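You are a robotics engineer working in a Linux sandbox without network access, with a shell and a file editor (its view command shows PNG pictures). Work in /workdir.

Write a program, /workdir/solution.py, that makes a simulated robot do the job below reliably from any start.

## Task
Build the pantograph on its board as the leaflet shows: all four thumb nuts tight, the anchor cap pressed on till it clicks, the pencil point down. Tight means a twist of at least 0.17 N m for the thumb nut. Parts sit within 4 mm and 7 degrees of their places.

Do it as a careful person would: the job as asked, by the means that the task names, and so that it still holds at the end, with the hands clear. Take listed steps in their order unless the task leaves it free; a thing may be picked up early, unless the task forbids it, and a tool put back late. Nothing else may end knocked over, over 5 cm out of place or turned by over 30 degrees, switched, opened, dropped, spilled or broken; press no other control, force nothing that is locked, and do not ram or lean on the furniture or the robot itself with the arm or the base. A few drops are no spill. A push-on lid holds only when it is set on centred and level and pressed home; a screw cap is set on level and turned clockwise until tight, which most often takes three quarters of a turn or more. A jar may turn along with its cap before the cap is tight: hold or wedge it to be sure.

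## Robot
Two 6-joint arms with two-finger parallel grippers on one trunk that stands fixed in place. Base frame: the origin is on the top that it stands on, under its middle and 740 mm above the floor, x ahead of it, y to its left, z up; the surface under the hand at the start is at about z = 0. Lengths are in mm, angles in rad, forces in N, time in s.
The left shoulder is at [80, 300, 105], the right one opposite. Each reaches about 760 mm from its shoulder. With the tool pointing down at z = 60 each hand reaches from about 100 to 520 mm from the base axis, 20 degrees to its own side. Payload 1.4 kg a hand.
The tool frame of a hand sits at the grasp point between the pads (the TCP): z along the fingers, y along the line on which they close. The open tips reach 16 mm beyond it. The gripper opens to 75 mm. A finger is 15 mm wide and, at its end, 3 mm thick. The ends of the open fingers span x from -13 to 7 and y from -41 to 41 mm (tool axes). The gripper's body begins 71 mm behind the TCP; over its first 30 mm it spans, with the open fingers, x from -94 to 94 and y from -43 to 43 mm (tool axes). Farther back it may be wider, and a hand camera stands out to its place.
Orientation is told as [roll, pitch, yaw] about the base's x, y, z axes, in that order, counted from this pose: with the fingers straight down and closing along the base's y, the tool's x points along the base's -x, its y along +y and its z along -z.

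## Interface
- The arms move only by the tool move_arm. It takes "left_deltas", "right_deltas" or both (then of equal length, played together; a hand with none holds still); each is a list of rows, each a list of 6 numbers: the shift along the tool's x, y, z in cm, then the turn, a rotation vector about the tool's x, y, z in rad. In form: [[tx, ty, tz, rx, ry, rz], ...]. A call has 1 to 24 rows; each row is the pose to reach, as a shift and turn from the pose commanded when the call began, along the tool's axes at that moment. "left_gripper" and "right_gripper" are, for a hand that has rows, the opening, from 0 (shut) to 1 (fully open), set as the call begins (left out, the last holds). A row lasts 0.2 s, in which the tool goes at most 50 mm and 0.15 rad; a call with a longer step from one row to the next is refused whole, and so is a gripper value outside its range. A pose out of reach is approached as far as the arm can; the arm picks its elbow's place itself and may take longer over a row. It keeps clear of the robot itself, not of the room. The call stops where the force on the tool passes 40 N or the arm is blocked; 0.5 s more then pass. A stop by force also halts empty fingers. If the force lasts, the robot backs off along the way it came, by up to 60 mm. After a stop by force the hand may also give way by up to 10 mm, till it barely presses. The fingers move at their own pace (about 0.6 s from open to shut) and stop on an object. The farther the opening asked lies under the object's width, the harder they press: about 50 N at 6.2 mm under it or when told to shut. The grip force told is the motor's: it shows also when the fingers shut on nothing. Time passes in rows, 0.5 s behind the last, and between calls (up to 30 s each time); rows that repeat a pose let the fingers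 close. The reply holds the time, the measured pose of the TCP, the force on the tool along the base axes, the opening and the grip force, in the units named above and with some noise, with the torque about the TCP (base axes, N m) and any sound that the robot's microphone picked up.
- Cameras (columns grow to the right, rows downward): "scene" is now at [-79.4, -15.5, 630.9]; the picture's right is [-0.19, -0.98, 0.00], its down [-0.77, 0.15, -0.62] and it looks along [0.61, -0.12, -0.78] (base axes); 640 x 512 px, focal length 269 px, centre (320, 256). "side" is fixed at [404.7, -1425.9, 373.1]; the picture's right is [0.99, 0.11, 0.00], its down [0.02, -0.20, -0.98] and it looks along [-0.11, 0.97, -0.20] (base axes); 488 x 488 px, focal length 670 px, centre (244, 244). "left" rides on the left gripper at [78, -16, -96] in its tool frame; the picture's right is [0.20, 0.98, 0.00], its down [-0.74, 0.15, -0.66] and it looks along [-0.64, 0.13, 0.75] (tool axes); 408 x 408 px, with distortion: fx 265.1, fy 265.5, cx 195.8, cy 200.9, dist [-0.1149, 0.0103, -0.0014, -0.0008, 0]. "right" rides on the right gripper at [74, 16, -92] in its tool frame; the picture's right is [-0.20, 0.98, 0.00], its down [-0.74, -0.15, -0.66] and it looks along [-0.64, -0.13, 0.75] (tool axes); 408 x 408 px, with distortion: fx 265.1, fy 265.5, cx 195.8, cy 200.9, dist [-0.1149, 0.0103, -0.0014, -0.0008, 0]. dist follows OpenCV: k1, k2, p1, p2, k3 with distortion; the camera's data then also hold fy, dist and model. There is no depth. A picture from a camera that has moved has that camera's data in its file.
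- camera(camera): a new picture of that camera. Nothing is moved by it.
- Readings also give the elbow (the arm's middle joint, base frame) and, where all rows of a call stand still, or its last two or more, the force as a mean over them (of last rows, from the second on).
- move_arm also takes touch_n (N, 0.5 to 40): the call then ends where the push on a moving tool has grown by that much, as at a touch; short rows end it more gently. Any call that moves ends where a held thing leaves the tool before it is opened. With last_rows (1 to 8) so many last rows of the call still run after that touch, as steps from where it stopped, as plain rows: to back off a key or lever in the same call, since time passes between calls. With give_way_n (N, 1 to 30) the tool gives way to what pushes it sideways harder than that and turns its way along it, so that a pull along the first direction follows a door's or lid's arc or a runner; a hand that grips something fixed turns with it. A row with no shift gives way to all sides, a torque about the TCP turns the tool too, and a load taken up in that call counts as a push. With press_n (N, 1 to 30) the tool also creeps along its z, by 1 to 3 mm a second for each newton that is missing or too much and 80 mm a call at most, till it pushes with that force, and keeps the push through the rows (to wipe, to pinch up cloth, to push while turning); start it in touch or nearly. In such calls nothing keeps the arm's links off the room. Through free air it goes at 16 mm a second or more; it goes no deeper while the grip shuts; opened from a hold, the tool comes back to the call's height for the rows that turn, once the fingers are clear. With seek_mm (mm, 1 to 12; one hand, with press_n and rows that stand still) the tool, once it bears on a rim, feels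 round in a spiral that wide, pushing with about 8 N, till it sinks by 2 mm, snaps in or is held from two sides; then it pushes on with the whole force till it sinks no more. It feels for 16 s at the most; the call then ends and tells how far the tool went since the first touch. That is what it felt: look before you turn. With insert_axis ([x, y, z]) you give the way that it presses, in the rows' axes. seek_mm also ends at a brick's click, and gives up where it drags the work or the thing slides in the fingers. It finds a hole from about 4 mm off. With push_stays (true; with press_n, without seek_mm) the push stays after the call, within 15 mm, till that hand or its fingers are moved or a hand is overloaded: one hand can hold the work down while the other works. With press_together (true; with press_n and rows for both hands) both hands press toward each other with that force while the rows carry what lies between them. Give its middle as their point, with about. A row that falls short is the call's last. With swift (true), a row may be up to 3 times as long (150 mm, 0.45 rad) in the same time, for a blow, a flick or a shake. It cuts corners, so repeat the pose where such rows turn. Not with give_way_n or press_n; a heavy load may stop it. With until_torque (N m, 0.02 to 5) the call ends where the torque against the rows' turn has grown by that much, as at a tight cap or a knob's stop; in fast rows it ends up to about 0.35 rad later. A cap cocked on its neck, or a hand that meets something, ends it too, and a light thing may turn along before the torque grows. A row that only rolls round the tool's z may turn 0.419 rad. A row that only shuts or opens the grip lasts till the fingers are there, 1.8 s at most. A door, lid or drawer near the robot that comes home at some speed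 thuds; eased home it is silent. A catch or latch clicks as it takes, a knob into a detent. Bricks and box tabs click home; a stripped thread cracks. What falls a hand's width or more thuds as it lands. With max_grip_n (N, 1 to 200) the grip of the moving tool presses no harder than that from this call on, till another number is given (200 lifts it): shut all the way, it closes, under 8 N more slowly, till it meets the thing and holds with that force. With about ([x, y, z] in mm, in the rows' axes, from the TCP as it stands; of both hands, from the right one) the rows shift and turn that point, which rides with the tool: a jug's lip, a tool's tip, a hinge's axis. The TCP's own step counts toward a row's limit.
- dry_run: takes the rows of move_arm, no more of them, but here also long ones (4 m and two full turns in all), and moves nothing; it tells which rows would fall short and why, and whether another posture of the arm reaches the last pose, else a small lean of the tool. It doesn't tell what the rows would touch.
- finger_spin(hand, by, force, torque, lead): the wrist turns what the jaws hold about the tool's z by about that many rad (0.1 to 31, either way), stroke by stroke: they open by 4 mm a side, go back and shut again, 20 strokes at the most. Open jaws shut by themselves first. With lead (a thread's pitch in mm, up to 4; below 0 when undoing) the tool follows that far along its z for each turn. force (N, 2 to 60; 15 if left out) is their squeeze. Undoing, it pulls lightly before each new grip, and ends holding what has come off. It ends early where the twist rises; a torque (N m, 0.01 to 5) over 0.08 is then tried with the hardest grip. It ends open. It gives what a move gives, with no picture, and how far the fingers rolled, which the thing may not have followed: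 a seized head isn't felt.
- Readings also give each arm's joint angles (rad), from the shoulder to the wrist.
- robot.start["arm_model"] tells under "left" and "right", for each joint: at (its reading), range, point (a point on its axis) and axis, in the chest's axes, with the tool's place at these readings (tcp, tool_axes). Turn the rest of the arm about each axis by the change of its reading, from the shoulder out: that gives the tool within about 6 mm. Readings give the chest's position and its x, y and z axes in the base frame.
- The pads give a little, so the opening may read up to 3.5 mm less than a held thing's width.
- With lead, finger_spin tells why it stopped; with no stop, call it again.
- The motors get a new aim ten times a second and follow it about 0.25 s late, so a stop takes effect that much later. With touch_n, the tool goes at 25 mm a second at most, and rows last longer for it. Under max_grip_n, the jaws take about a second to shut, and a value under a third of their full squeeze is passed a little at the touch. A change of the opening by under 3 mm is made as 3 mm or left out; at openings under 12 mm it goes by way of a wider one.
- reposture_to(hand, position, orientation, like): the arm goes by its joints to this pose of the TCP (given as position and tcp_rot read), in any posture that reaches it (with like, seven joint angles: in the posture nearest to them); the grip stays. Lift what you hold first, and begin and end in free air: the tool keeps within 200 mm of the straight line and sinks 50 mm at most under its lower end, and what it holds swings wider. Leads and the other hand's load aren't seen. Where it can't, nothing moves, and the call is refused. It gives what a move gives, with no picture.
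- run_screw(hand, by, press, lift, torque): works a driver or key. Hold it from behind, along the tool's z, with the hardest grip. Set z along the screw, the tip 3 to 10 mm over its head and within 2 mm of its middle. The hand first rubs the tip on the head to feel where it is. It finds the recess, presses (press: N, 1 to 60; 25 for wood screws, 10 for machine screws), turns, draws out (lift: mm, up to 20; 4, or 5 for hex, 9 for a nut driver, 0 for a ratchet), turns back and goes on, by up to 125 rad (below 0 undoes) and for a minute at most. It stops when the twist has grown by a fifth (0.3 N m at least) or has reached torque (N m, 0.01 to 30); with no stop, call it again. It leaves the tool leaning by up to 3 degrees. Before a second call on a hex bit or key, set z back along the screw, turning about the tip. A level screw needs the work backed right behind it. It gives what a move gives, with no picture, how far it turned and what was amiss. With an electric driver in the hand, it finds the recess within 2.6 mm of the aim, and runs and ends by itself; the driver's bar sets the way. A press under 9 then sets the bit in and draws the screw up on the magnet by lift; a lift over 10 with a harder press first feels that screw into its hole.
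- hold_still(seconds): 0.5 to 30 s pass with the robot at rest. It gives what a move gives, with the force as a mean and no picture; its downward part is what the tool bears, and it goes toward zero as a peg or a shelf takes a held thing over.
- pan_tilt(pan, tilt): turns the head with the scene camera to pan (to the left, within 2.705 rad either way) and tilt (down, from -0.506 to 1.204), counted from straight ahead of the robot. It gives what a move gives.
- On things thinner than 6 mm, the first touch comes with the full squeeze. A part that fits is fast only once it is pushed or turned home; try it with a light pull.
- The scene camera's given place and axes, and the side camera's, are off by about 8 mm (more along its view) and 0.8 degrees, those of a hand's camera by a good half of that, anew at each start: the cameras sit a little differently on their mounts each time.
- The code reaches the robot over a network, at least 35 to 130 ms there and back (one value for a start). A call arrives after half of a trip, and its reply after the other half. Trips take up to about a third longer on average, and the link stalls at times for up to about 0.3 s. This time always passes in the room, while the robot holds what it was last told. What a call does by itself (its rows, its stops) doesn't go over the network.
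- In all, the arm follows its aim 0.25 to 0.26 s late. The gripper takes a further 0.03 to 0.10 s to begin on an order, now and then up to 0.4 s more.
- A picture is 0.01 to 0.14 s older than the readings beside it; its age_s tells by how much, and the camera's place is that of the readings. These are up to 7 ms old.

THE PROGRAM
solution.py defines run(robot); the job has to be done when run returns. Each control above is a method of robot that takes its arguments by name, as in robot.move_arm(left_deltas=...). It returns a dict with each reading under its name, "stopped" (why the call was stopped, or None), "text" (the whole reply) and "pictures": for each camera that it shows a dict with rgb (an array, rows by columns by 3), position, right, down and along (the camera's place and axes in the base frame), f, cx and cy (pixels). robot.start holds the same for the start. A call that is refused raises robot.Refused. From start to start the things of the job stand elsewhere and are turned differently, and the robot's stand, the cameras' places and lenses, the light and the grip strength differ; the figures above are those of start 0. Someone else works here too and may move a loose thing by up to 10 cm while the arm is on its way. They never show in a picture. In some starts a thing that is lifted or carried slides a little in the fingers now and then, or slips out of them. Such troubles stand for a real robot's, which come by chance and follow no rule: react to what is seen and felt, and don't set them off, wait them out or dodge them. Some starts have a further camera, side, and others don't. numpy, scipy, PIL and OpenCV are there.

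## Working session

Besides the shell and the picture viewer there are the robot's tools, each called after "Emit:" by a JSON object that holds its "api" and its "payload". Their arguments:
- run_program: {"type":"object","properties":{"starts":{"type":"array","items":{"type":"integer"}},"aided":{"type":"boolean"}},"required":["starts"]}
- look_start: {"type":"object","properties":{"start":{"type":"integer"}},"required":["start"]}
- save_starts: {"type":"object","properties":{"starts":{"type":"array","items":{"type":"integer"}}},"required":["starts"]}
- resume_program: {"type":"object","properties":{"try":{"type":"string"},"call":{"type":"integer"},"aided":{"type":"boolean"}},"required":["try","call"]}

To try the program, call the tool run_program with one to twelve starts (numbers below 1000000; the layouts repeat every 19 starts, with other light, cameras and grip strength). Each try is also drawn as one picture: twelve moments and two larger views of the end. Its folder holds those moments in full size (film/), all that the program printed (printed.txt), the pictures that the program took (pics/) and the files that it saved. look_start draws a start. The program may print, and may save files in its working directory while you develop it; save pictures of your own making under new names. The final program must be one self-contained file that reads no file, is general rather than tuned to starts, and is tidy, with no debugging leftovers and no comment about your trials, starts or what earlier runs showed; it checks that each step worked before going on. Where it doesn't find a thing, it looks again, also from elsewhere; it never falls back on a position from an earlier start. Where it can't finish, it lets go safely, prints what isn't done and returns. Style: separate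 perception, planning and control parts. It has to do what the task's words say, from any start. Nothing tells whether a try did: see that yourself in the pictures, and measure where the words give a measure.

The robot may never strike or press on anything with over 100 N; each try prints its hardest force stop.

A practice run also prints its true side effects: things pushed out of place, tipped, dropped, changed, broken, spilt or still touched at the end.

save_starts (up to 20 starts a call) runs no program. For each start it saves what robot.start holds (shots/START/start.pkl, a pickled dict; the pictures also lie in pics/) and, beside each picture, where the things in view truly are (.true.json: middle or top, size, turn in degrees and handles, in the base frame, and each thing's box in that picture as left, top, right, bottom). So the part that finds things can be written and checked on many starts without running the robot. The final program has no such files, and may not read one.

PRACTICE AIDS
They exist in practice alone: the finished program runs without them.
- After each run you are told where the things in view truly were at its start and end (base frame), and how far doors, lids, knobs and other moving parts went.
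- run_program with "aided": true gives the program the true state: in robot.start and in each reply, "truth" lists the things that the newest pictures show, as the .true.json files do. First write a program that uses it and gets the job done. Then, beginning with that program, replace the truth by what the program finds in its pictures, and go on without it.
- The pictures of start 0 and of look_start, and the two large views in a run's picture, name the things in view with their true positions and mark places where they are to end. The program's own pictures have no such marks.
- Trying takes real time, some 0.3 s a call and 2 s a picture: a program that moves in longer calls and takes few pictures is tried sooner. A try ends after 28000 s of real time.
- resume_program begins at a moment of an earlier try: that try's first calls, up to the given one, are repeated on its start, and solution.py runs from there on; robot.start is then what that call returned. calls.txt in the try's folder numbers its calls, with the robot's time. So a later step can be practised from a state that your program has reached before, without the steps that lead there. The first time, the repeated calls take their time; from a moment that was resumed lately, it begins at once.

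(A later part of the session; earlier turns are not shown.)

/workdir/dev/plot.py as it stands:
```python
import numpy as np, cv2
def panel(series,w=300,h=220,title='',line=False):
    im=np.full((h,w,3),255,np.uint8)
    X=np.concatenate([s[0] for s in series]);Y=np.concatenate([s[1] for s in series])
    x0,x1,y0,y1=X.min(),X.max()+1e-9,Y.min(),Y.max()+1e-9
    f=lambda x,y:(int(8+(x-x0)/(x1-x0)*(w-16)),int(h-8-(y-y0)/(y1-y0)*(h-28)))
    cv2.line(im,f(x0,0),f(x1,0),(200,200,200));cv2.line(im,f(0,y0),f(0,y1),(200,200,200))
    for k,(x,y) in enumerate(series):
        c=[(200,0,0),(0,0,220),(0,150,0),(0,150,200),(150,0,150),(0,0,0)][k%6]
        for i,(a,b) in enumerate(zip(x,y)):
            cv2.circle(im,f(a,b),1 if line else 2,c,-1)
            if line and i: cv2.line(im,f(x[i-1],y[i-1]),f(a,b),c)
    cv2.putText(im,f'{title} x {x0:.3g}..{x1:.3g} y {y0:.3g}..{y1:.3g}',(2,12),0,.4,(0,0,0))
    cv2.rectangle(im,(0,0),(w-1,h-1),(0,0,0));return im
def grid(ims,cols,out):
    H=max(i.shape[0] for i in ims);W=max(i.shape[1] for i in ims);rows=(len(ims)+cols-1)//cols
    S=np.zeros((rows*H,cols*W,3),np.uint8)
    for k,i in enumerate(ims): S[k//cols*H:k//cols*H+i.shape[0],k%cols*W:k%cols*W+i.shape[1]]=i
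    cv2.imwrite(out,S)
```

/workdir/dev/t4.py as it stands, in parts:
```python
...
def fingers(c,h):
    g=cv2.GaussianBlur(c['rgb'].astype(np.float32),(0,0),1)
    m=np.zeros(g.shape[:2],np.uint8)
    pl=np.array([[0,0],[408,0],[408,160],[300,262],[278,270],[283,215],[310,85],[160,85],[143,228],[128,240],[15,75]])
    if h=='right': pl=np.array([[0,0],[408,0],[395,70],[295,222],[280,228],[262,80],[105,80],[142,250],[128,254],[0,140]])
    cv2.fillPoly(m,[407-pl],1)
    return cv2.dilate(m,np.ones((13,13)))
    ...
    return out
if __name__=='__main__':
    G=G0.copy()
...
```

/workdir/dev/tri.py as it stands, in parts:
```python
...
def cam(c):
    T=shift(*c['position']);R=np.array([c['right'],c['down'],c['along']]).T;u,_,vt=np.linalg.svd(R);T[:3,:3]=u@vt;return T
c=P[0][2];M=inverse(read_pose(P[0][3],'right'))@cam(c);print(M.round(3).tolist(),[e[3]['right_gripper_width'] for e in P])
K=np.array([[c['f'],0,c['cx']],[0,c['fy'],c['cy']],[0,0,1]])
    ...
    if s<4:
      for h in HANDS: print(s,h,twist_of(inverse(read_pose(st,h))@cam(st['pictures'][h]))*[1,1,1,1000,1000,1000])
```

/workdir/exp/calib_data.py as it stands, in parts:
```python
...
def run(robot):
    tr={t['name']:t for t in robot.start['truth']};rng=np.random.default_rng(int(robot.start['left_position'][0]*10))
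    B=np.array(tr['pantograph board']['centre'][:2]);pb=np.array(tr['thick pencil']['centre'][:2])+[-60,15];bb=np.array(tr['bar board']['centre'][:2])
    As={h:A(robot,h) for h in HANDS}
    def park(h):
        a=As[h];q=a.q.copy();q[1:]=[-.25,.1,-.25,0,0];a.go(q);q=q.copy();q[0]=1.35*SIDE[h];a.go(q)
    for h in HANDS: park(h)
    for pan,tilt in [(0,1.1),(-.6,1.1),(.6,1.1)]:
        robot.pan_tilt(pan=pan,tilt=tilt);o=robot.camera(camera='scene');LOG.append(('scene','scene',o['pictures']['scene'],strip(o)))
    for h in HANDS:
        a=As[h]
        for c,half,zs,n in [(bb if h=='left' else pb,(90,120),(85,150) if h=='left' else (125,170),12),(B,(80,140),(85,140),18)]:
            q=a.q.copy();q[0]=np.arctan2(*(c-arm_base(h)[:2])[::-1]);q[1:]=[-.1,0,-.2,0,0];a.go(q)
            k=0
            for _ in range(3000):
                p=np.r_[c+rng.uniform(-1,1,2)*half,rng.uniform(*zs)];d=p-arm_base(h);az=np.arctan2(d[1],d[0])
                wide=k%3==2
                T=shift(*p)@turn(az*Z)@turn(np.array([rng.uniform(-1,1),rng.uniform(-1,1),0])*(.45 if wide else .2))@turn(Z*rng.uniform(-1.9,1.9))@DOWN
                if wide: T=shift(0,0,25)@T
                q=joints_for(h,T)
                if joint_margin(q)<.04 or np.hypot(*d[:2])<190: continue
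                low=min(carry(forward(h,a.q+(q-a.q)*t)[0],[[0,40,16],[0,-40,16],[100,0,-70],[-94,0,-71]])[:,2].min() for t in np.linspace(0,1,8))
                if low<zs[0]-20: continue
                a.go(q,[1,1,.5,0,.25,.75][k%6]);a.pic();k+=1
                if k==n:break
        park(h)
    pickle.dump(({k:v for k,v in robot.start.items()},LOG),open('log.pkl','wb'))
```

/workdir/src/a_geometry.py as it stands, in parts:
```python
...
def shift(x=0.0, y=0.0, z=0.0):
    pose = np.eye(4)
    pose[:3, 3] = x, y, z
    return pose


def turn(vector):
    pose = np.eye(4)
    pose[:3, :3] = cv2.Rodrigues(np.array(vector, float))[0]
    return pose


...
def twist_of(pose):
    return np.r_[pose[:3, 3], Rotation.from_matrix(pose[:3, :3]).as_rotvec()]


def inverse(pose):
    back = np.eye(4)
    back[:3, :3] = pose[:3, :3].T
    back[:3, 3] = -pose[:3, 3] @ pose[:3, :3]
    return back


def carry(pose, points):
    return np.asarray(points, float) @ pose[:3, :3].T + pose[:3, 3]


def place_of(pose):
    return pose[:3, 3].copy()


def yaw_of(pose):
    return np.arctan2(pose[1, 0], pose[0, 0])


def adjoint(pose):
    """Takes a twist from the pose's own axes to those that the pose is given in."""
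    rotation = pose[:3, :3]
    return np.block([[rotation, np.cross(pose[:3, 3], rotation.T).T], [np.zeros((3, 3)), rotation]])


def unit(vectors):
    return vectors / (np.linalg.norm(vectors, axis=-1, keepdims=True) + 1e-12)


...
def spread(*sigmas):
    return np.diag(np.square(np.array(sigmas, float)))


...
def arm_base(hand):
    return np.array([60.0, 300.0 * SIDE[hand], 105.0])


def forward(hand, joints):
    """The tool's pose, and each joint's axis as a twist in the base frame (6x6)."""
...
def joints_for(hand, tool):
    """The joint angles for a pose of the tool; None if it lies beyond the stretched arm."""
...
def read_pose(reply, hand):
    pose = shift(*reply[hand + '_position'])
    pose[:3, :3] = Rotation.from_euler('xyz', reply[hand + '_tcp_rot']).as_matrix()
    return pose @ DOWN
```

```bash
cd /workdir; cat > src/b_shapes.py <<'EOF'


# ======================================================================================================
# What the things look like: convex solids with a colour each
# ======================================================================================================

# Lightness, redness and yellowness, as logarithms against the grey of the table.
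TONES = {
    'table': (0, 0, 0), 'walnut': (-0.35, 0.42, 0.3), 'walnut pocket': (-0.9, 0.42, 0.3),
    'pine': (0.4, 0.17, 0.35), 'pine pocket': (0.0, 0.2, 0.38), 'beech': (0.25, 0.32, 0.38),
    'hole': (-0.9, 0.3, 0.4), 'brass': (-0.1, 0.3, 1.1), 'black': (-1.0, 0, 0), 'red': (-0.5, 1.1, 0.05),
    'blue': (-0.35, -0.9, -0.5), 'steel': (0, 0, 0), 'paper': (0.6, 0, 0), 'gripper': (-0.9, 0, 0),
}
MATERIALS = list(TONES)
TONE_TABLE = np.array([TONES[name] for name in MATERIALS], float)
TONE_OF_RGB = np.array([[1 / 3, 1 / 3, 1 / 3], [1, -1, 0], [0, 1, -1]])
TONE_TRUST = np.array([0.3, 1.0, 1.0])

BOARD_TOP = 18.0
POCKET_DEPTH = 5.0
HEAD_HEIGHT, PIVOT_HEIGHT = 18.0, 42.0
BAR_PITCH, BAR_WIDTH, BAR_THICKNESS = 95.0, 22.0, 8.0
NUT_RADIUS, NUT_HEIGHT = 12.5, 14.0
CAP_RADIUS, CAP_HEIGHT = 9.0, 18.0
PENCIL_RADIUS, PENCIL_LENGTH = 5.5, 80.0
ANCHOR_TOP = 46.0
RAIL_TOP = 26.0

# The joints of the linkage on the board: x runs along its long side to the right, y away from the robot.
HALF = BAR_PITCH / np.sqrt(2)
SITES = {'left': (-HALF, 5), 'top': (0, 5 + HALF), 'right': (HALF, 5), 'tracer': (0, 5 - HALF),
         'anchor': (-2 * HALF, 5 - HALF), 'pencil': (2 * HALF, 5 - HALF)}
JOINT_SITES = ('left', 'top', 'right', 'tracer')


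class Solid:
    """A convex solid, with points along its edges. weight tells how well its outline can be measured."""

    def __init__(self, vertices, material, step=2.0, weight=1.0, flat=False):
        self.vertices = np.array(vertices, float)
        self.material, self.weight, self.flat = MATERIALS.index(material), weight, flat
        hull = ConvexHull(self.vertices)
        self.planes = hull.equations[np.unique(hull.equations.round(3) + 0.0, axis=0, return_index=True)[1]]
        self.middle = (self.vertices.min(0) + self.vertices.max(0)) / 2
        self.radius = np.linalg.norm(self.vertices - self.middle, axis=1).max()
        rows = []
        for face, neighbours in enumerate(hull.neighbors):
            for corner, other in enumerate(neighbours):
                first, second = hull.equations[[face, other], :3]
                if other > face and first @ second < 1 - 1e-7:
                    a, b = self.vertices[np.delete(hull.simplices[face], corner)]
                    length = np.linalg.norm(b - a)
                    count = max(1, round(length / step)) if length > 0.3 else 0
                    rows += [(a + (b - a) * (k + 0.5) / count, (b - a) / length, first, second) for k in range(count)]
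        self.edges = np.array(rows)


def ring(radius, z, sides=24, at=(0, 0), phase=0.0):
    angles = phase + np.arange(sides) * 2 * np.pi / sides
    return np.c_[at[0] + radius * np.cos(angles), at[1] + radius * np.sin(angles), np.full(sides, z)]


def lathe(profile, material, sides=24, at=(0, 0), phase=0.0, **options):
    return Solid(np.vstack([ring(radius, z, sides, at, phase) for radius, z in profile]), material, **options)


def spot(radius, z, material, sides=16, at=(0, 0), phase=0.0, layer=1, **options):
    """A mark on a flat face."""
    return lathe([(radius, z - 0.03 * layer), (radius, z + 0.03 * layer)], material, sides, at, phase, flat=True,
                 **options)


def box(xs, ys, zs, material, **options):
    return Solid(list(itertools.product(xs, ys, zs)), material, **options)


def hex_pocket(at, material, layer=1):
    return spot(10.0, BOARD_TOP, material, 6, at, 30 * DEG, layer, step=3, weight=0.4)


def board_solids():
    tracer, anchor = SITES['tracer'], SITES['anchor']
    return [box((-165, 165), (-105, 105), (0, BOARD_TOP), 'walnut', step=7),
            box((93.8, 160.7), (-99.5, -28.8), (BOARD_TOP - 0.1, BOARD_TOP + 0.1), 'paper', step=7, flat=True),
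            spot(17.1, BOARD_TOP, 'red', 32, tracer, step=4), spot(13.45, BOARD_TOP, 'walnut', 32, tracer, layer=2, step=4),
            lathe([(11, BOARD_TOP), (7, 31)], 'brass', 16, anchor, weight=0),
            lathe([(3, 31), (3, ANCHOR_TOP)], 'brass', 12, anchor, weight=0),
            *[hex_pocket(SITES[site], 'walnut pocket', 3) for site in JOINT_SITES]]


def tray_solids():
    """The board that the small parts come on."""
    return [box((-120, 120), (-110, 110), (0, BOARD_TOP), 'pine', step=7),
            *[hex_pocket((x, 0), 'pine pocket') for x in (-84, -28, 28, 84)]]


def rack_solids():
    """The board that the bars come on."""
    return [box((-120, 120), (-110, 110), (0, BOARD_TOP), 'pine', step=7)]


def pivot_solids(material):
    return [lathe([(9.24, 0), (9.24, HEAD_HEIGHT)], material, 6, phase=30 * DEG),
            lathe([(3, HEAD_HEIGHT), (3, PIVOT_HEIGHT)], 'steel', 12, weight=0.6)]


def nut_solids():
    half = NUT_HEIGHT / 2
    return [lathe([(NUT_RADIUS, -half), (NUT_RADIUS, half)], 'brass', 32),
            spot(3.3, half, 'hole', weight=0.6), spot(3.3, -half, 'hole', weight=0.6)]


def cap_solids():
    return [lathe([(CAP_RADIUS, -CAP_HEIGHT / 2), (CAP_RADIUS, CAP_HEIGHT / 2)], 'blue')]


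def pencil_solids():
    return [lathe([(0.5, 0), (PENCIL_RADIUS, 12), (PENCIL_RADIUS, PENCIL_LENGTH)], 'black', step=3)]


def bar_solids(holes, socket=None):
    ends = [min(holes), max(holes) if socket is None else socket]
    solids = [Solid(np.vstack([ring(BAR_WIDTH / 2, z, 20, (x, 0), 9 * DEG) for x in ends for z in (0, BAR_THICKNESS)]),
                    'beech', step=4)]
    solids += [spot(3.6, z, 'hole', at=(x, 0)) for x in holes for z in (0, BAR_THICKNESS)]
    if socket is not None:
        solids += [lathe([(9.5, BAR_THICKNESS), (9.5, 22)], 'brass', at=(socket, 0), step=3),
                   spot(6.0, 22, 'hole', at=(socket, 0), weight=0.5)]
    return solids


# A finger from its tip up, in tool axes with the jaws shut: near edge x, z; far edge x, z; thickness.
FINGER = ((5.0, 16.0, -8.0, 16.0, 1.5), (5.0, -11.0, -40.0, -11.0, 6.0), (5.0, -50.0, -78.0, -42.0, 23.0))


def finger_solids(side, sections=FINGER):
    rims = [[(near_x, 0, near_z), (near_x, side * thick, near_z), (far_x, 0, far_z), (far_x, side * thick, far_z)]
            for near_x, near_z, far_x, far_z, thick in sections]
    return [Solid(rims[0] + rims[1], 'gripper', step=1.5), Solid(rims[1] + rims[2], 'gripper', step=2.5)]


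def palm_solids():
    return [box((-94, 8), (-65, 65), (-100, -50), 'gripper', step=10, weight=0)]
EOF
cat > src/c_world.py <<'EOF'


# ======================================================================================================
# The estimate: where everything is, and how each arm errs, in one Kalman filter
# ======================================================================================================

class Body:
    """A rigid thing. Its pose is counted from its parent: another body, an arm's model or None for the base frame."""

    def __init__(self, name, solids, parent=None, pose=None, slot=None):
        self.name, self.solids, self.parent, self.pose, self.slot = name, solids, parent, pose, slot

    @property
    def known(self):
        return self.pose is not None

    def rides_on(self, other):
        return self.parent is other or (isinstance(self.parent, Body) and self.parent.rides_on(other))


class ArmModel:
    """The true joint angles are the read ones plus an offset, a sag under gravity, a play and a slack."""
    SAG_JOINTS = (1, 2, 3, 4)
    MASSES = (1.2, 1.0, 0.45, 0.8)
    MEAN = np.r_[np.zeros(6), 2, 2, 8, 8, np.zeros(6), np.zeros(6)] * MRAD
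    SIGMA = np.r_[np.full(6, 30), 3, 3, 8, 8, np.full(6, 2), np.full(6, 2)] * MRAD
    SLACK = slice(16, 22)

    def __init__(self, hand, slot, joints):
        self.hand, self.slot, self.joints = hand, slot, joints
        self.errors, self.play = self.MEAN.copy(), np.zeros(6)

    def gravity(self, joints):
        """The torque of the arm's own weight on each joint, in N m."""
        screws = forward(self.hand, joints)[1]
        pose, torque = shift(*arm_base(self.hand)), np.zeros(6)
        masses = dict(zip((1, 2, 3, 5), self.MASSES))
        for index, (angle, axis, link) in enumerate(zip(joints, JOINT_AXES, LINKS)):
            pose = pose @ turn(axis * angle)
            if index in masses:
                x, y, _ = carry(pose, np.array(link) * 0.5)
                wrench = masses[index] * 9.81e-3 * np.array([0, 0, -1, -y, x, 0])
                torque[:index + 1] += wrench @ screws[:, :index + 1]
            pose = pose @ shift(*link)
        return torque

    def terms(self, joints, play):
        return np.c_[np.eye(6), np.diag(self.gravity(joints))[:, self.SAG_JOINTS], np.diag(play), np.eye(6)]

    def true_joints(self, joints):
        return joints + self.terms(joints, self.play) @ self.errors

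    def tool(self, joints=None):
        return forward(self.hand, self.true_joints(self.joints if joints is None else joints))[0]

    def joints_to_read(self, tool):
        """What the motors read when the tool truly stands at this pose."""
        true = joints = joints_for(self.hand, tool)
        for _ in range(2 if true is not None else 0):
            joints = joints + true - self.true_joints(joints)
        return joints


class World:
    def __init__(self):
        self.covariance = np.zeros((0, 0))
        self.bodies, self.arms = [], {}

    def reserve(self, covariance):
        start, size = len(self.covariance), len(covariance)
        self.covariance = np.pad(self.covariance, (0, size))
        self.covariance[start:, start:] = covariance
        return slice(start, start + size)

    def add_arm(self, hand, joints):
        self.arms[hand] = ArmModel(hand, self.reserve(np.diag(ArmModel.SIGMA ** 2)), joints)
        return self.arms[hand]

    def add(self, name, solids, parent=None, pose=None, covariance=np.zeros((6, 6))):
        self.bodies.append(Body(name, solids, parent, pose, self.reserve(covariance)))
        return self.bodies[-1]

    def pose(self, body):
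        if body is None:
            return np.eye(4)
        return body.tool() if isinstance(body, ArmModel) else self.pose(body.parent) @ body.pose

    def sensitivity(self, body):
        """How the filter's state moves the body, as a twist in the base frame."""
        if body is None:
            return np.zeros((6, len(self.covariance)))
        if isinstance(body, ArmModel):
            matrix = self.sensitivity(None)
            matrix[:, body.slot] = forward(body.hand, body.true_joints(body.joints))[1] @ body.terms(body.joints, body.play)
            return matrix
        matrix = self.sensitivity(body.parent)
        matrix[:, body.slot] += adjoint(self.pose(body))
        return matrix

    def between(self, reference, body):
        """The body's pose from the reference, and how the state moves it along the body's own axes."""
        pose = self.pose(body)
        return (inverse(self.pose(reference)) @ pose,
                adjoint(inverse(pose)) @ (self.sensitivity(body) - self.sensitivity(reference)))

    def put(self, body, parent, pose, covariance):
        """Starts a body's estimate afresh."""
        body.parent, body.pose = parent, pose
        self.covariance[body.slot, :] = self.covariance[:, body.slot] = 0
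        self.covariance[body.slot, body.slot] = covariance

    def hand_over(self, body, parent):
        """From now on the body moves with this parent."""
        body.pose, matrix = self.between(parent, body)
        body.parent = parent
        self.covariance[body.slot, :] = matrix @ self.covariance
        self.covariance[:, body.slot] = self.covariance @ matrix.T

    def doubt(self, body, covariance):
        self.covariance[body.slot, body.slot] += covariance

    def arm_moved(self, hand, joints):
        arm = self.arms[hand]
        step = joints - arm.joints
        arm.joints, arm.play = joints, np.clip(arm.play + step / (4 * MRAD), -1, 1)
        keep = np.exp(-np.abs(step).sum() / 1.0 - np.minimum(np.abs(step) / 0.02, 0.1))
        index = np.arange(arm.slot.start, arm.slot.stop)[arm.SLACK]
        arm.errors[arm.SLACK] *= keep
        self.covariance[index, :] *= keep[:, None]
        self.covariance[:, index] *= keep
        self.covariance[index, index] += (1 - keep ** 2) * arm.SIGMA[arm.SLACK] ** 2

    def fuse(self, reference, body, seen, information, floor):
        """Takes in a measured pose of the body from the reference; information may lack some directions."""
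        step = np.zeros(len(self.covariance))
        for _ in range(3):
            expected, matrix = self.between(reference, body)
            cross = self.covariance @ matrix.T
            gain = cross @ np.linalg.solve(np.eye(6) + information @ (matrix @ cross + floor), information)
            change = gain @ (twist_of(inverse(expected) @ seen) + matrix @ step) - step
            self.nudge(change)
            step += change
            if np.abs(matrix @ change)[3:].max() < 0.01:
                break
        self.covariance -= gain @ cross.T
        self.covariance = (self.covariance + self.covariance.T) / 2

    def nudge(self, change):
        for arm in self.arms.values():
            arm.errors += change[arm.slot]
        for body in self.bodies:
            if body.known and change[body.slot].any():
                body.pose = body.pose @ pose_of(change[body.slot])
EOF
cat > src/d_tracking.py <<'EOF'


# ======================================================================================================
# Perception: fitting a body's outline to a picture
# ======================================================================================================

class View:
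    """A picture, with the body of the camera that took it."""

    def __init__(self, world, camera, picture):
        self.world, self.camera = world, camera
        self.image = cv2.GaussianBlur(picture['rgb'].astype(np.float32), (0, 0), 0.5) + 10
        self.tones = np.log(self.image) @ TONE_OF_RGB.T.astype(np.float32)
        self.size = np.array(self.image.shape[1::-1])
        self.focal = np.array([picture['f'], picture.get('fy', picture['f'])])
        self.centre = np.array([picture['cx'], picture['cy']])
        self.distortion = np.array(picture.get('dist', np.zeros(5)), float)
        self.slopes = {}
        self.hidden = self.cover([body for body in world.bodies if body.known and body.name in ('finger', 'palm')], 3)

    def project(self, points):
        x, y = np.moveaxis(points[..., :2] / np.maximum(points[..., 2:], 1.0), -1, 0)
        k1, k2, p1, p2, _ = self.distortion
        square = np.minimum(x * x + y * y, 3.0)
        scale = 1 + k1 * square + k2 * square ** 2
        return np.stack([x * scale + 2 * p1 * x * y + p2 * (square + 2 * x * x),
                         y * scale + 2 * p2 * x * y + p1 * (square + 2 * y * y)], -1) * self.focal + self.centre

    def rays(self, pixels):
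        flat = cv2.undistortPoints(((pixels - self.centre) / self.focal).reshape(-1, 1, 2), np.eye(3), self.distortion)
        return unit(np.c_[flat[:, 0], np.ones(len(flat))])

    def pose_of(self, body):
        return inverse(self.world.pose(self.camera)) @ self.world.pose(body)

    def inside(self, pixels, margin=2):
        return ((pixels >= margin) & (pixels <= self.size - 1 - margin)).all(-1)

    def cover(self, bodies, margin):
        """The pixels that these bodies take up."""
        mask = np.zeros(self.image.shape[:2], np.uint8)
        for body in bodies:
            pose = self.pose_of(body)
            for solid in body.solids:
                points = carry(pose, np.vstack([solid.vertices, solid.edges[:, 0]]))
                if (points[:, 2] > 10).sum() > 2:
                    pixels = self.project(points[points[:, 2] > 10]).clip(-3000, 3000)
                    cv2.fillConvexPoly(mask, cv2.convexHull((pixels * 8).round().astype(np.int32)), 1, shift=3)
        return cv2.dilate(mask, cv2.getStructuringElement(cv2.MORPH_ELLIPSE, (2 * margin + 1,) * 2)) > 0

    def cast(self, rays, placed):
        """For each ray the distance, the solid and the material that it meets first among (body, pose) pairs."""
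        camera = self.world.pose(self.camera)
        depth = camera[2, 3] / np.maximum(-rays @ camera[2, :3], 1e-4)
        hit, material = np.zeros(len(rays), np.int64), np.zeros(len(rays), int)
        for body, pose in placed:
            eye, local = place_of(inverse(pose)), rays @ pose[:3, :3]
            for solid in body.solids:
                offset = solid.middle - eye
                near = np.flatnonzero(offset @ offset - np.maximum(local @ offset, 0) ** 2 < solid.radius ** 2)
                if len(near):
                    rate = local[near] @ solid.planes[:, :3].T
                    reach = -(solid.planes[:, :3] @ eye + solid.planes[:, 3]) / np.where(rate == 0, 1e-12, rate)
                    enter, leave = np.where(rate < 0, reach, 0).max(1), np.where(rate >= 0, reach, np.inf).min(1)
                    first = (enter < leave) & (enter < depth[near])
                    near = near[first]
                    depth[near], hit[near], material[near] = enter[first], id(solid), solid.material
        return depth, hit, material

    def slope(self, scale):
        """The step in tone across each pixel, along the columns and the rows, at this scale."""
        if scale not in self.slopes:
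            soft = cv2.GaussianBlur(self.tones, (0, 0), scale)
            gain = 2.5 * np.hypot(scale, 1.0) / 8
            self.slopes[scale] = np.concatenate([cv2.Sobel(soft, -1, 1, 0), cv2.Sobel(soft, -1, 0, 1)], -1) * gain
        return self.slopes[scale]


class Outline:
    """The points of a body's silhouette that a view should show, each with the change of tone across it."""

    def __init__(self, view, body, pose):
        self.view, self.own = view, body.name == 'finger'
        eye = place_of(inverse(pose))
        solids = [solid for solid in body.solids if solid.weight]
        edges = np.vstack([solid.edges for solid in solids])
        owner = np.repeat(np.arange(len(solids)), [len(solid.edges) for solid in solids])
        facing = np.einsum('nfk,nk->nf', edges[:, 2:], eye - edges[:, 0]) > 0
        spots = carry(pose, edges[:, 0])
        keep = (facing[:, 0] != facing[:, 1]) & (spots[:, 2] > 25) & view.inside(view.project(spots), -25)
        edges, owner = edges[keep], owner[keep]
        self.points, self.tangents, self.outward = edges[:, 0], edges[:, 1], edges[:, 2] + edges[:, 3]
        self.weights, self.contrast = np.zeros(0), np.zeros((0, 3))
        if not len(edges):
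            return
        pixels, normals = self.trace(pose)
        placed = [(other, pose @ inverse(view.pose_of(body)) @ view.pose_of(other) if other is body or other.rides_on(body)
                   else view.pose_of(other)) for other in view.world.bodies if other.known and other.solids]
        probes = pixels + np.array([-0.6, 0.6, 3.0])[:, None, None] * normals
        depth, hit, material = (part.reshape(3, -1) for part in view.cast(view.rays(probes), placed))
        distance = np.linalg.norm(self.points - eye, axis=1)
        flat = np.array([solid.flat for solid in solids])[owner]
        step = TONE_TABLE[material[0]] - TONE_TABLE[material[1]]
        if self.own:
            step[:] = TONES['gripper']
        strength = (step ** 2) @ TONE_TRUST
        keep = ((hit[0] == np.array([id(solid) for solid in solids])[owner]) & (material[0] != material[1])
                & (depth[1] > distance * 0.985) & (material[2] == material[1]) & (strength > 0.02))
        resting = ~flat & (depth[1] < distance + 1.5)
        weights = np.array([solid.weight for solid in solids])[owner] * np.where(resting, 0.3, 1.0)
        contrast = (step * TONE_TRUST) / np.maximum(strength, 0.02)[:, None]
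        self.points, self.tangents, self.outward = self.points[keep], self.tangents[keep], self.outward[keep]
        self.weights, self.contrast = weights[keep], contrast[keep]

    def trace(self, pose):
        """Where the points fall in the picture, and the outward normals there."""
        project = self.view.project
        pixels = project(carry(pose, self.points))
        normals = unit(project(carry(pose, self.points + 0.1 * self.tangents)) - pixels)[:, ::-1] * [1, -1]
        out = project(carry(pose, self.points + 0.1 * self.outward)) - pixels
        return pixels, normals * np.where((normals * out).sum(1) < 0, -1, 1)[:, None]

    def motion(self, pose):
        """How a twist of the body moves the points in the picture (n x 2 x 6)."""
        project = self.view.project
        pixels = project(carry(pose, self.points))
        along = np.stack([project(carry(pose, self.points + 0.1 * axis)) - pixels for axis in (X, Y, Z)], -1) / 0.1
        return np.concatenate([along, np.cross(self.points[:, None], along)], -1)

    def visible(self, pixels):
        column, row = np.moveaxis(pixels.round().astype(int).clip(0, self.view.size - 1), -1, 0)
        return self.view.inside(pixels) & (self.own | ~self.view.hidden[row, column]), row, column

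    def search(self, pose, covariance, random):
        """The pose within the covariance at which the outline meets the picture's edges best, by sampling."""
        subset = random.permutation(len(self.points))[:90]
        values, vectors = np.linalg.eigh(covariance)
        root = vectors * np.sqrt(np.maximum(values, 0))
        pixels, normals = (part[subset] for part in self.trace(pose))
        motion = self.motion(pose)[subset] @ root
        wanted = -(normals[:, :, None] * self.contrast[subset, None]).reshape(-1, 6).astype(np.float32)
        reach = np.sqrt(np.mean(np.sum(motion ** 2, (1, 2))))
        if reach < 1.5:
            return pose
        rates, axes = np.linalg.eigh(np.einsum('nij,nik->jk', motion, motion) / len(subset))
        draws = np.vstack([np.zeros(6), random.normal(size=(int(np.clip(reach * 120, 300, 3000)), 6))])
        for scale in [scale for scale in (4, 2) if reach > 2.5 * scale] + [1, 1]:
            seen, row, column = self.visible(pixels + np.einsum('nij,kj->kni', motion, draws))
            response = np.einsum('kni,ni->kn', self.view.slope(scale)[row, column], wanted).clip(-0.3, 0.8)
            score = np.where(seen, response, 0.15) @ self.weights[subset] / self.weights[subset].sum()
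            best = draws[np.argsort(0.004 * (draws ** 2).sum(1) - score)[:15]]
            jitter = axes * np.minimum(0.5, 0.8 * scale / np.sqrt(np.maximum(rates, 1e-9)))
            draws = np.vstack([best, np.repeat(best, 50, 0) + random.normal(size=(750, 6)) @ jitter.T])
        return pose @ pose_of(root @ best[0])

    def measure(self, pose, reach):
        """For each point whether it is in view, whether an edge lies within reach, and how far outward."""
        pixels, normals = self.trace(pose)
        steps = np.arange(-reach - 2, reach + 2.01, 0.5)
        lines = pixels[:, None] + steps[:, None] * normals[:, None]
        seen = self.visible(pixels[:, None] + np.array([-2, 0, 2])[:, None] * normals[:, None])[0].all(1)
        profile = np.mean([cv2.remap(self.view.image, (lines + side * normals[:, None, ::-1] * [1, -1]).astype(np.float32),
                                     None, cv2.INTER_LINEAR, borderMode=cv2.BORDER_REPLICATE) for side in (-0.8, 0, 0.8)], 0)
        channels = self.contrast @ TONE_OF_RGB
        inner, outer, steps = profile[:, :-6], profile[:, 6:], steps[3:-3]
        response = np.einsum('nsk,nk->ns', np.log(inner / outer), channels)
        peak = np.argmax(np.minimum(response, 1.5) * (1 - 0.35 * (steps / reach) ** 2) + 0.05 * response, 1)
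        index = np.arange(len(peak))
        level = (inner + outer)[index, peak]
        linear = np.einsum('nsk,nk->ns', (profile[:, 1:-5] - profile[:, 5:-1]) / level[:, None], channels)
        close = np.abs(np.arange(len(steps)) - peak[:, None]) <= 2
        top = np.argmax(np.where(close, linear, -np.inf), 1).clip(1, len(steps) - 2)
        before, at, after = (linear[index, top + k] for k in (-1, 0, 1))
        offset = steps[top] + 0.25 * np.clip((before - after) / np.minimum(before - 2 * at + after, -1e-6), -2, 2)
        return seen, seen & (response[index, peak] > 0.22) & (at >= np.maximum(before, after)), offset, normals

    def fit(self, pose, prior, covariance, reaches):
        """Draws the outline onto the edges; gives the Fit."""
        stiffness = np.zeros((7, 7))
        stiffness[:6, :6] = np.linalg.inv(covariance + spread(*[1e-2] * 3, *[1e-4] * 3))
        stiffness[6, 6] = 1 / 0.25 ** 2
        for reach in reaches:
            seen, found, offset, normals = self.measure(pose, reach)
            rows = np.c_[np.einsum('ni,nij->nj', normals, self.motion(pose)), np.ones(len(offset))]
            weights = self.weights * found / max(1.0, (self.weights * found).sum() / 40)
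            pull, step = np.r_[twist_of(inverse(pose) @ prior), 0], np.zeros(7)
            for scale in (reach / 2, reach / 3, reach / 4, reach / 4):
                trust = weights / (1 + ((offset - rows @ step) / scale) ** 2) / (0.15 * reach + 0.1) ** 2
                normal, slope = rows.T @ (rows * trust[:, None]), rows.T @ (trust * offset)
                step = np.linalg.solve(normal + stiffness, slope + stiffness @ pull)
            pose = pose @ pose_of(step[:6])
        good = found & (np.abs(offset - rows @ step) < 0.9)
        share = normal[:6, 6] / (normal[6, 6] + stiffness[6, 6])
        information = normal[:6, :6] - np.outer(share, normal[6, :6])
        rest = slope[:6] - share * slope[6] - information @ step[:6]
        free = np.linalg.solve(information + spread(*[0.5] * 3, *[20] * 3), rest)
        return Fit(pose, pose @ pose_of(free), information, self.weights @ good, self.weights @ seen)


class Fit:
    """pose heeds the prior, seen only the picture. support and expected are weighted counts of outline points."""

    def __init__(self, pose, seen=None, information=None, support=0.0, expected=0.0):
        self.pose, self.seen, self.information, self.support, self.expected = pose, seen, information, support, expected
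        self.quality = support / (expected + 1)


RANDOM = np.random.default_rng(0)


def track(view, body, pose, covariance):
    """Fits the body to the picture from a pose in the camera's frame and that pose's covariance."""
    outline = Outline(view, body, pose)
    if len(outline.points) < 6:
        return Fit(pose)
    fit = outline.fit(outline.search(pose, covariance, RANDOM), pose, covariance, (4, 3))
    outline = Outline(view, body, fit.pose)
    return outline.fit(fit.pose, pose, covariance, (3, 2, 2)) if len(outline.points) >= 6 else Fit(pose)
EOF
cat > dev/lib.py <<'EOF'
import glob,pickle,sys,time
for f in sorted(glob.glob('/workdir/src/[a-y]_*.py')): exec(compile(open(f).read(),f,'exec'))
np.set_printoptions(precision=2,suppress=True,linewidth=200)
def cam_pose(c):
    T=shift(*c['position']);R=np.array([c['right'],c['down'],c['along']]).T;u,_,vt=np.linalg.svd(R);T[:3,:3]=u@vt;return T
def draw(view,items,scale=2,rot=True,gamma=.8):
    im=(255*(((view.image-10)/255).clip(0,1))**gamma).astype(np.uint8)[...,::-1]
    im=cv2.resize(im,None,fx=scale,fy=scale,interpolation=cv2.INTER_CUBIC)
    for body,pose in items:
        o=Outline(view,body,pose)
        if len(o.points)<1: continue
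        seen,found,off,n=o.measure(pose,2);px=o.trace(pose)[0]
        for p,s,f,d in zip(px,seen,found,off):
            if s: cv2.circle(im,tuple((((p+.5)*scale-.5)*8).round().astype(int).tolist()),8,(0,255,0) if f and abs(d)<.9 else (0,0,255),-1,shift=3)
    return im[::-1,::-1].copy() if rot and im.shape[0]==im.shape[1] else im
def grid(ims,cols,out='/workdir/tmp/s.png'):
    H=max(i.shape[0] for i in ims);W=max(i.shape[1] for i in ims);rows=(len(ims)+cols-1)//cols
    S=np.zeros((rows*H,cols*W,3),np.uint8)
    for k,i in enumerate(ims): S[k//cols*H:k//cols*H+i.shape[0],k%cols*W:k%cols*W+i.shape[1]]=i
    cv2.imwrite(out,S)
def label(im,t): cv2.putText(im,t,(3,13),0,.45,(0,0,255),1);return im
EOF
cat > dev/c1.py <<'EOF'
from lib import *
def truth_pose(t,z=0): return shift(t['centre'][0],t['centre'][1],z)@turn(Z*t['yaw']*DEG)
def setup(st,fingers=None):
    W=World();R={}
    for h in HANDS:
        a=W.add_arm(h,joints_for(h,read_pose(st,h)))
        M=inverse(read_pose(st,h))@cam_pose(st['pictures'][h])
        R[h]=dict(arm=a,given=M,cam=W.add('camera',[],a,M,spread(3.5,3.5,4,*[.4*DEG]*3)),
          f=[W.add('finger',finger_solids(s,*([fingers[s*SIDE[h]]] if fingers else [])),a,shift(0,s*37.5,0)) for s in(1,-1)],palm=W.add('palm',palm_solids(),a,np.eye(4)))
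    tr={t['name']:t for t in st['truth']};C=spread(2,2,.05,1e-4,1e-4,1*DEG)
    B=[W.add('board',board_solids(),None,truth_pose(tr['pantograph board']),C),W.add('rack',rack_solids(),None,truth_pose(tr['bar board']),C),
       W.add('tray',tray_solids(),None,truth_pose(tr['thick pencil'])@shift(-28,-71,0),spread(8,8,.05,1e-4,1e-4,1*DEG))]
    return W,R,B
def replay(run,show=(),fingers=None):
    st,L=pickle.load(open(f'/workdir/runs/{run}/log.pkl','rb'));W,R,B=setup(st,fingers);out=[];ims=[];k=0
    for e in L:
        h=e[1]
        if e[0]=='scene': continue
        if e[0]=='move':
            W.arm_moved(h,joints_for(h,read_pose(e[3],h)))
            for f,s in zip(R[h]['f'],(1,-1)): f.pose=shift(0,s*e[3][h+'_gripper_width']/2,0)
            w=e[3][h+'_gripper_width'];continue
        W.arm_moved(h,joints_for(h,cam_pose(e[2])@inverse(R[h]['given'])))
        v=View(W,R[h]['cam'],e[2]);msg=''
        if not fingers: v.hidden=v.cover(R[h]['f']+[R[h]['palm']],18)
        rec=dict(h=h,q=R[h]['arm'].joints.copy(),play=R[h]['arm'].play.copy(),fits=[],w=w,k=k)
        for b in B:
            T,J=W.between(v.camera,b);C=J@W.covariance@J.T
            f=track(v,b,T,C)
            if f.expected>3: msg+=f' {b.name} {f.support:.0f}/{f.expected:.0f}'
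            if f.support>15 and f.quality>.6:
                W.fuse(v.camera,b,f.seen,f.information,spread(.05,.05,.05,2e-4,2e-4,2e-4));rec['fits'].append((b.name,f.seen,f.information))
        out.append(rec)
        if k in show: ims.append(label(draw(v,[(b,v.pose_of(b)) for b in B+R[h]['f']],1),f'{k}{msg}'))
        k+=1;rec['msg']=msg
    return W,R,B,out,ims
if __name__=='__main__':
    t=time.time();W,R,B,out,ims=replay(sys.argv[1],range(0,60,5));grid(ims,4);print(time.time()-t)
    print([r['msg'] for r in out])
    for h in HANDS: print(R[h]['arm'].errors*1000,R[h]['cam'].pose[:3,3])
    for b in B: print(b.name,b.pose[:3,3],yaw_of(b.pose)/DEG)
EOF
cd dev; python c1.py 011_start2
```

```text
5.468789100646973
[' rack 40/40', ' rack 49/51', ' board 3/3 rack 49/49', ' rack 54/55', ' board 8/9 rack 37/44', ' rack 58/58', ' rack 39/42', ' board 21/23 rack 47/47', ' rack 45/58', ' rack 62/64', ' board 6/6 rack 61/65', ' rack 73/80', ' board 71/73 tray 20/49', ' board 100/114', ' board 143/161 tray 21/37', ' board 91/96 tray 27/35', ' board 66/71', ' board 58/59', ' board 59/67 tray 9/14', ' board 122/158 rack 0/5 tray 6/7', ' board 67/72 tray 2/5', ' board 123/128 rack 4/22', ' board 148/166', ' board 149/154 tray 17/25', ' board 96/105 rack 4/11', ' board 70/71 tray 16/18', ' board 105/109', ' board 133/138', ' board 145/152', ' board 144/146', ' tray 70/97', ' tray 68/88', ' board 90/90 tray 54/77', ' board 132/154 tray 42/53', ' board 20/21 tray 54/80', ' board 53/55 tray 56/66', ' tray 42/45', ' tray 51/63', ' board 104/112 tray 73/95', ' board 88/91 tray 80/108', ' board 17/23 tray 36/70', ' board 90/92 tray 73/95', ' board 117/139', ' board 107/115', ' board 149/168 rack 0/6 tray 9/11', ' board 79/94 tray 6/7', ' board 89/100 rack 7/10', ' board 210/220 rack 10/17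 tray 4/4', ' board 134/142 tray 2/5', ' board 82/84', ' board 115/116 rack 1/6 tray 7/11', ' board 190/192 tray 10/23', ' board 55/57 tray 7/15', ' board 201/206 rack 4/18 tray 2/5', ' board 135/140 rack 7/9', ' board 161/173 tray 13/21', ' board 189/206 rack 23/30', ' board 155/157', ' board 152/155 rack 1/4', ' board 162/163 tray 3/6']
[ 15.3  -31.46  16.65 -31.01 -12.05 -36.43   2.59   2.37  16.68   6.37  -3.67  -1.59   1.33   0.04  -2.5   -2.08  -0.01   0.01   0.01  -0.     0.04  -0.01] [ 76.09 -15.07 -92.55]
[-12.3  -17.66 -20.23 -11.75  42.35 -68.76   3.16   5.76  12.6    0.11  -2.12  -1.13   0.25   0.07  -1.16  -3.16   0.     0.01   0.01  -0.01  -0.01   0.01] [ 74.24  16.93 -99.34]
board [328.8  144.55   0.19] -89.29389055640863
rack [325.17 474.61  -0.04] -94.78597192000029
tray [ 291.51 -199.24   -0.14] -99.83437841921267
```

View /workdir/tmp/s.png

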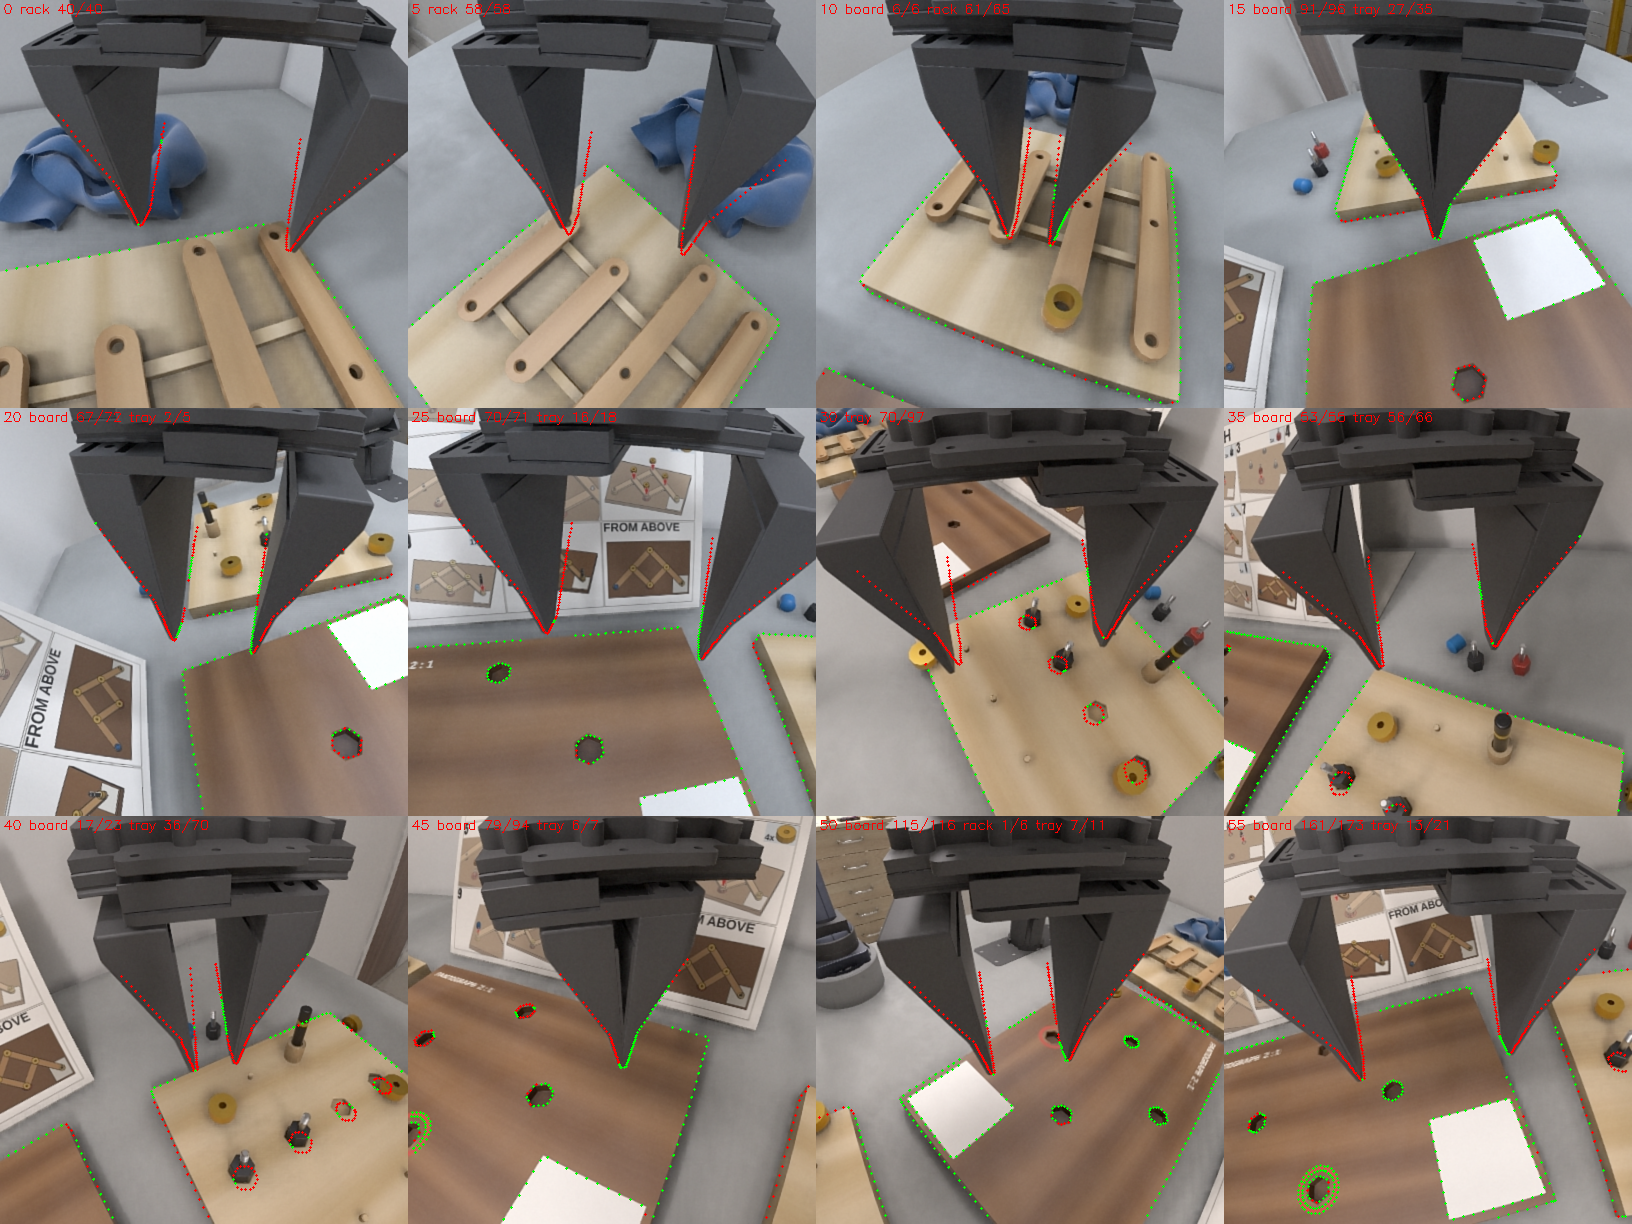

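```bash
cd /workdir; python - <<'EOF'
import re
s=open('src/d_tracking.py').read()
s=s.replace("        self.weights, self.contrast = weights[keep], contrast[keep]\n","        self.weights, self.contrast = weights[keep], contrast[keep]\n        self.dev = [solids[k] for k in owner[keep]], resting[keep]  # DEV\n")
open('src/d_tracking.py','w').write(s)
EOF
cat >> dev/lib.py <<'EOF'
class ShapeStats:
    """per-solid shift and stretch (mm at the solid's rim) that the pictures ask for; the pose per picture is free within cov"""
    def __init__(s): s.d={}
    def add(s,view,body,pose,cov,reach=3,key=None,skip_resting=True):
        o=Outline(view,body,pose)
        if len(o.points)<6: return
        seen,found,off,n=o.measure(pose,reach);M=np.einsum('ni,nij->nj',n,o.motion(pose));ns=len(body.solids)
        A=np.zeros((len(off),ns*6))
        for i,so in enumerate(o.dev[0]):
            k=body.solids.index(so);half=np.maximum(np.ptp(so.vertices,axis=0)/2,1e-3)
            A[i,6*k:6*k+3]=M[i,:3];A[i,6*k+3:6*k+6]=M[i,:3]*(o.points[i]-so.middle)/half
            if so.flat: A[i,6*k+2]=A[i,6*k+5]=0
        ok=found&~(o.dev[1]&skip_resting)
        s.d.setdefault(key or body.name,(body,[]))[1].append((A[ok],M[ok],off[ok],cov))
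    def report(s):
        for name,(body,L) in s.d.items():
            x=np.zeros(L[0][0].shape[1]);ps=[np.zeros(6) for _ in L]
            for sc in(2,1,.7,.5,.5):
                H=np.eye(len(x))*4;g=np.zeros(len(x));rs=[];st=[]
                for (A,M,off,cov),p in zip(L,ps):
                    r=off-A@x-M@p;w=1/(1+(r/sc)**2)/.5**2;rs.append(r)
                    Hi=np.linalg.inv(M.T@(M*w[:,None])+np.linalg.inv(cov+np.eye(6)*1e-10));Bm=A.T@(M*w[:,None])
                    H+=A.T@(A*w[:,None])-Bm@Hi@Bm.T;g+=A.T@(w*off)-Bm@Hi@(M.T@(w*off));st.append((Hi,w))
                x=np.linalg.solve(H,g);ps=[Hi@(M.T@(w*(off-A@x))) for (A,M,off,cov),(Hi,w) in zip(L,st)]
            AA=np.vstack([l[0] for l in L]);r=np.concatenate(rs);print(name,len(L),'pictures')
            for k,so in enumerate(body.solids):
                m=np.abs(AA[:,6*k:6*k+3]).sum(1)>0
                if m.sum()>10: print('  ',k,MATERIALS[so.material],so.middle.round(1),'n',m.sum(),'shift',x[6*k:6*k+3],'grow',x[6*k+3:6*k+6],'mad %.2f'%np.median(np.abs(r[m])))
EOF
python - <<'EOF'
s=open('/workdir/dev/c1.py').read()
s=s.replace("def replay(run,show=(),fingers=None):","S=ShapeStats()\ndef replay(run,show=(),fingers=None,stats=False):")
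s=s.replace("rec['fits'].append((b.name,f.seen,f.information))","rec['fits'].append((b.name,f.seen,f.information))\n                if stats and k%30>2: S.add(v,b,f.pose,C*4,reach=stats)")
s=s.replace("if __name__=='__main__':","RUNS=['011_start%d'%k for k in(1,2,4,5,9,17)]\nif __name__=='__main__' and sys.argv[1]=='all':\n    D={r:replay(r,stats=int(sys.argv[2])) for r in RUNS};S.report()\n    pickle.dump({r:(d[3],{h:d[1][h]['given'] for h in HANDS},{b.name:b.pose for b in d[2]}) for r,d in D.items()},open('/workdir/tmp/fits.pkl','wb'))\nelif __name__=='__main__':")
open('/workdir/dev/c1.py','w').write(s)
EOF
sed -i "s/hex_pocket((x, 0), 'pine pocket')/hex_pocket((x, -4), 'pine pocket')/" src/b_shapes.py; sed -i "s/shift(-28,-71,0)/shift(-28,-67,0)/" dev/c1.py; cd dev; python c1.py all 5
```

```text
rack 76 pictures
   0 pine [0. 0. 9.] n 3277 shift [ 0.41  0.04 -0.04] grow [-0.72 -0.01 -0.04] mad 0.09
board 259 pictures
   0 walnut [0. 0. 9.] n 10921 shift [-0.37  1.21 -0.03] grow [ 0.54  0.41 -0.03] mad 0.10
   1 paper [127.2 -64.2  18. ] n 4404 shift [-0.2  1.   0. ] grow [-0.15 -0.02  0.  ] mad 0.12
   2 red [  0.  -62.2  18. ] n 4052 shift [-0.48  1.09  0.  ] grow [0.04 0.06 0.  ] mad 0.17
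   3 walnut [  0.  -62.2  18. ] n 3465 shift [-0.48  1.06  0.  ] grow [ 0.03 -0.01  0.  ] mad 0.15
   6 walnut pocket [-67.2   5.   18. ] n 2422 shift [-0.38  0.81  0.  ] grow [0.19 0.08 0.  ] mad 0.35
   7 walnut pocket [ 0.  72.2 18. ] n 2271 shift [-0.28  0.88  0.  ] grow [ 0.01 -0.19  0.  ] mad 0.20
   8 walnut pocket [67.2  5.  18. ] n 2613 shift [-0.17  0.7   0.  ] grow [0.24 0.16 0.  ] mad 0.35
   9 walnut pocket [  0.  -62.2  18. ] n 2062 shift [-0.27  0.71  0.  ] grow [0.37 0.21 0.  ] mad 0.52
tray 68 pictures
   0 pine [0. 0. 9.] n 3170 shift [-0.   -0.17 -0.18] grow [-0.13 -0.18 -0.18] mad 0.08
   1 pine pocket [-84.  -4.  18.] n 221 shift [0.16 1.79 0.  ] grow [ 0.01 -1.99  0.  ] mad 1.48
   2 pine pocket [-28.  -4.  18.] n 194 shift [0.12 0.4  0.  ] grow [ 0.09 -1.11  0.  ] mad 1.63
   3 pine pocket [28. -4. 18.] n 159 shift [-0.07  0.03  0.  ] grow [ 0.33 -0.67  0.  ] mad 2.37
   4 pine pocket [84. -4. 18.] n 178 shift [-0.25  0.56  0.  ] grow [ 0.36 -0.04  0.  ] mad 1.83
```

```bash
cd /workdir/dev; cat > c2.py <<'EOF'
import c1
from c1 import *
import plot
P={}
def add(view,body,pose,cov,reach=3):
    o=Outline(view,body,pose)
    if len(o.points)<6: return
    seen,found,off,n=o.measure(pose,3);px=o.trace(pose)[0];s=np.arange(-7,7.1,.5)
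    pr=cv2.remap(view.image,(px[:,None]+(s[:,None]+off[:,None,None])*n[:,None]).astype(np.float32),None,cv2.INTER_LINEAR)
    d=np.linalg.norm(carry(pose,o.points),axis=1)
    for i,so in enumerate(o.dev[0]):
        if found[i] and not o.dev[1][i] and d[i]<200: P.setdefault((cur,MATERIALS[so.material],so.flat),[]).append(pr[i])
c1.S.add=add
ims=[]
for cur in RUNS[:4]:
    replay(cur,stats=3)
    for m in [('walnut',False),('pine',False),('paper',True),('red',True)]:
        p=np.median(P[(cur,)+m],0);s=np.arange(-7,7.1,.5);t=np.log(p)@TONE_OF_RGB.T
        print(cur,m,(t[4]-t[-5]))
        ims.append(plot.panel([(s,p[:,2]),(s,p[:,0]),(s,p[:,1])],400,260,cur[4:]+m[0],True))
grid(ims,4)
EOF
python c2.py
```

```text
011_start1 ('walnut', False) [-0.12  0.22  0.17]
011_start1 ('pine', False) [0.32 0.11 0.2 ]
011_start1 ('paper', True) [ 0.8  -0.26 -0.19]
011_start1 ('red', True) [ 0.06  0.39 -0.07]
011_start2 ('walnut', False) [-0.13  0.25  0.21]
011_start2 ('pine', False) [0.21 0.14 0.23]
011_start2 ('paper', True) [ 0.84 -0.24 -0.18]
011_start2 ('red', True) [ 0.02  0.39 -0.05]
011_start4 ('walnut', False) [-0.19  0.24  0.21]
011_start4 ('pine', False) [0.34 0.1  0.21]
011_start4 ('paper', True) [ 0.79 -0.26 -0.23]
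011_start4 ('red', True) [ 0.02  0.43 -0.08]
011_start5 ('walnut', False) [-0.17  0.26  0.22]
011_start5 ('pine', False) [0.28 0.12 0.2 ]
011_start5 ('paper', True) [ 0.79 -0.22 -0.16]
011_start5 ('red', True) [ 0.    0.44 -0.03]
```

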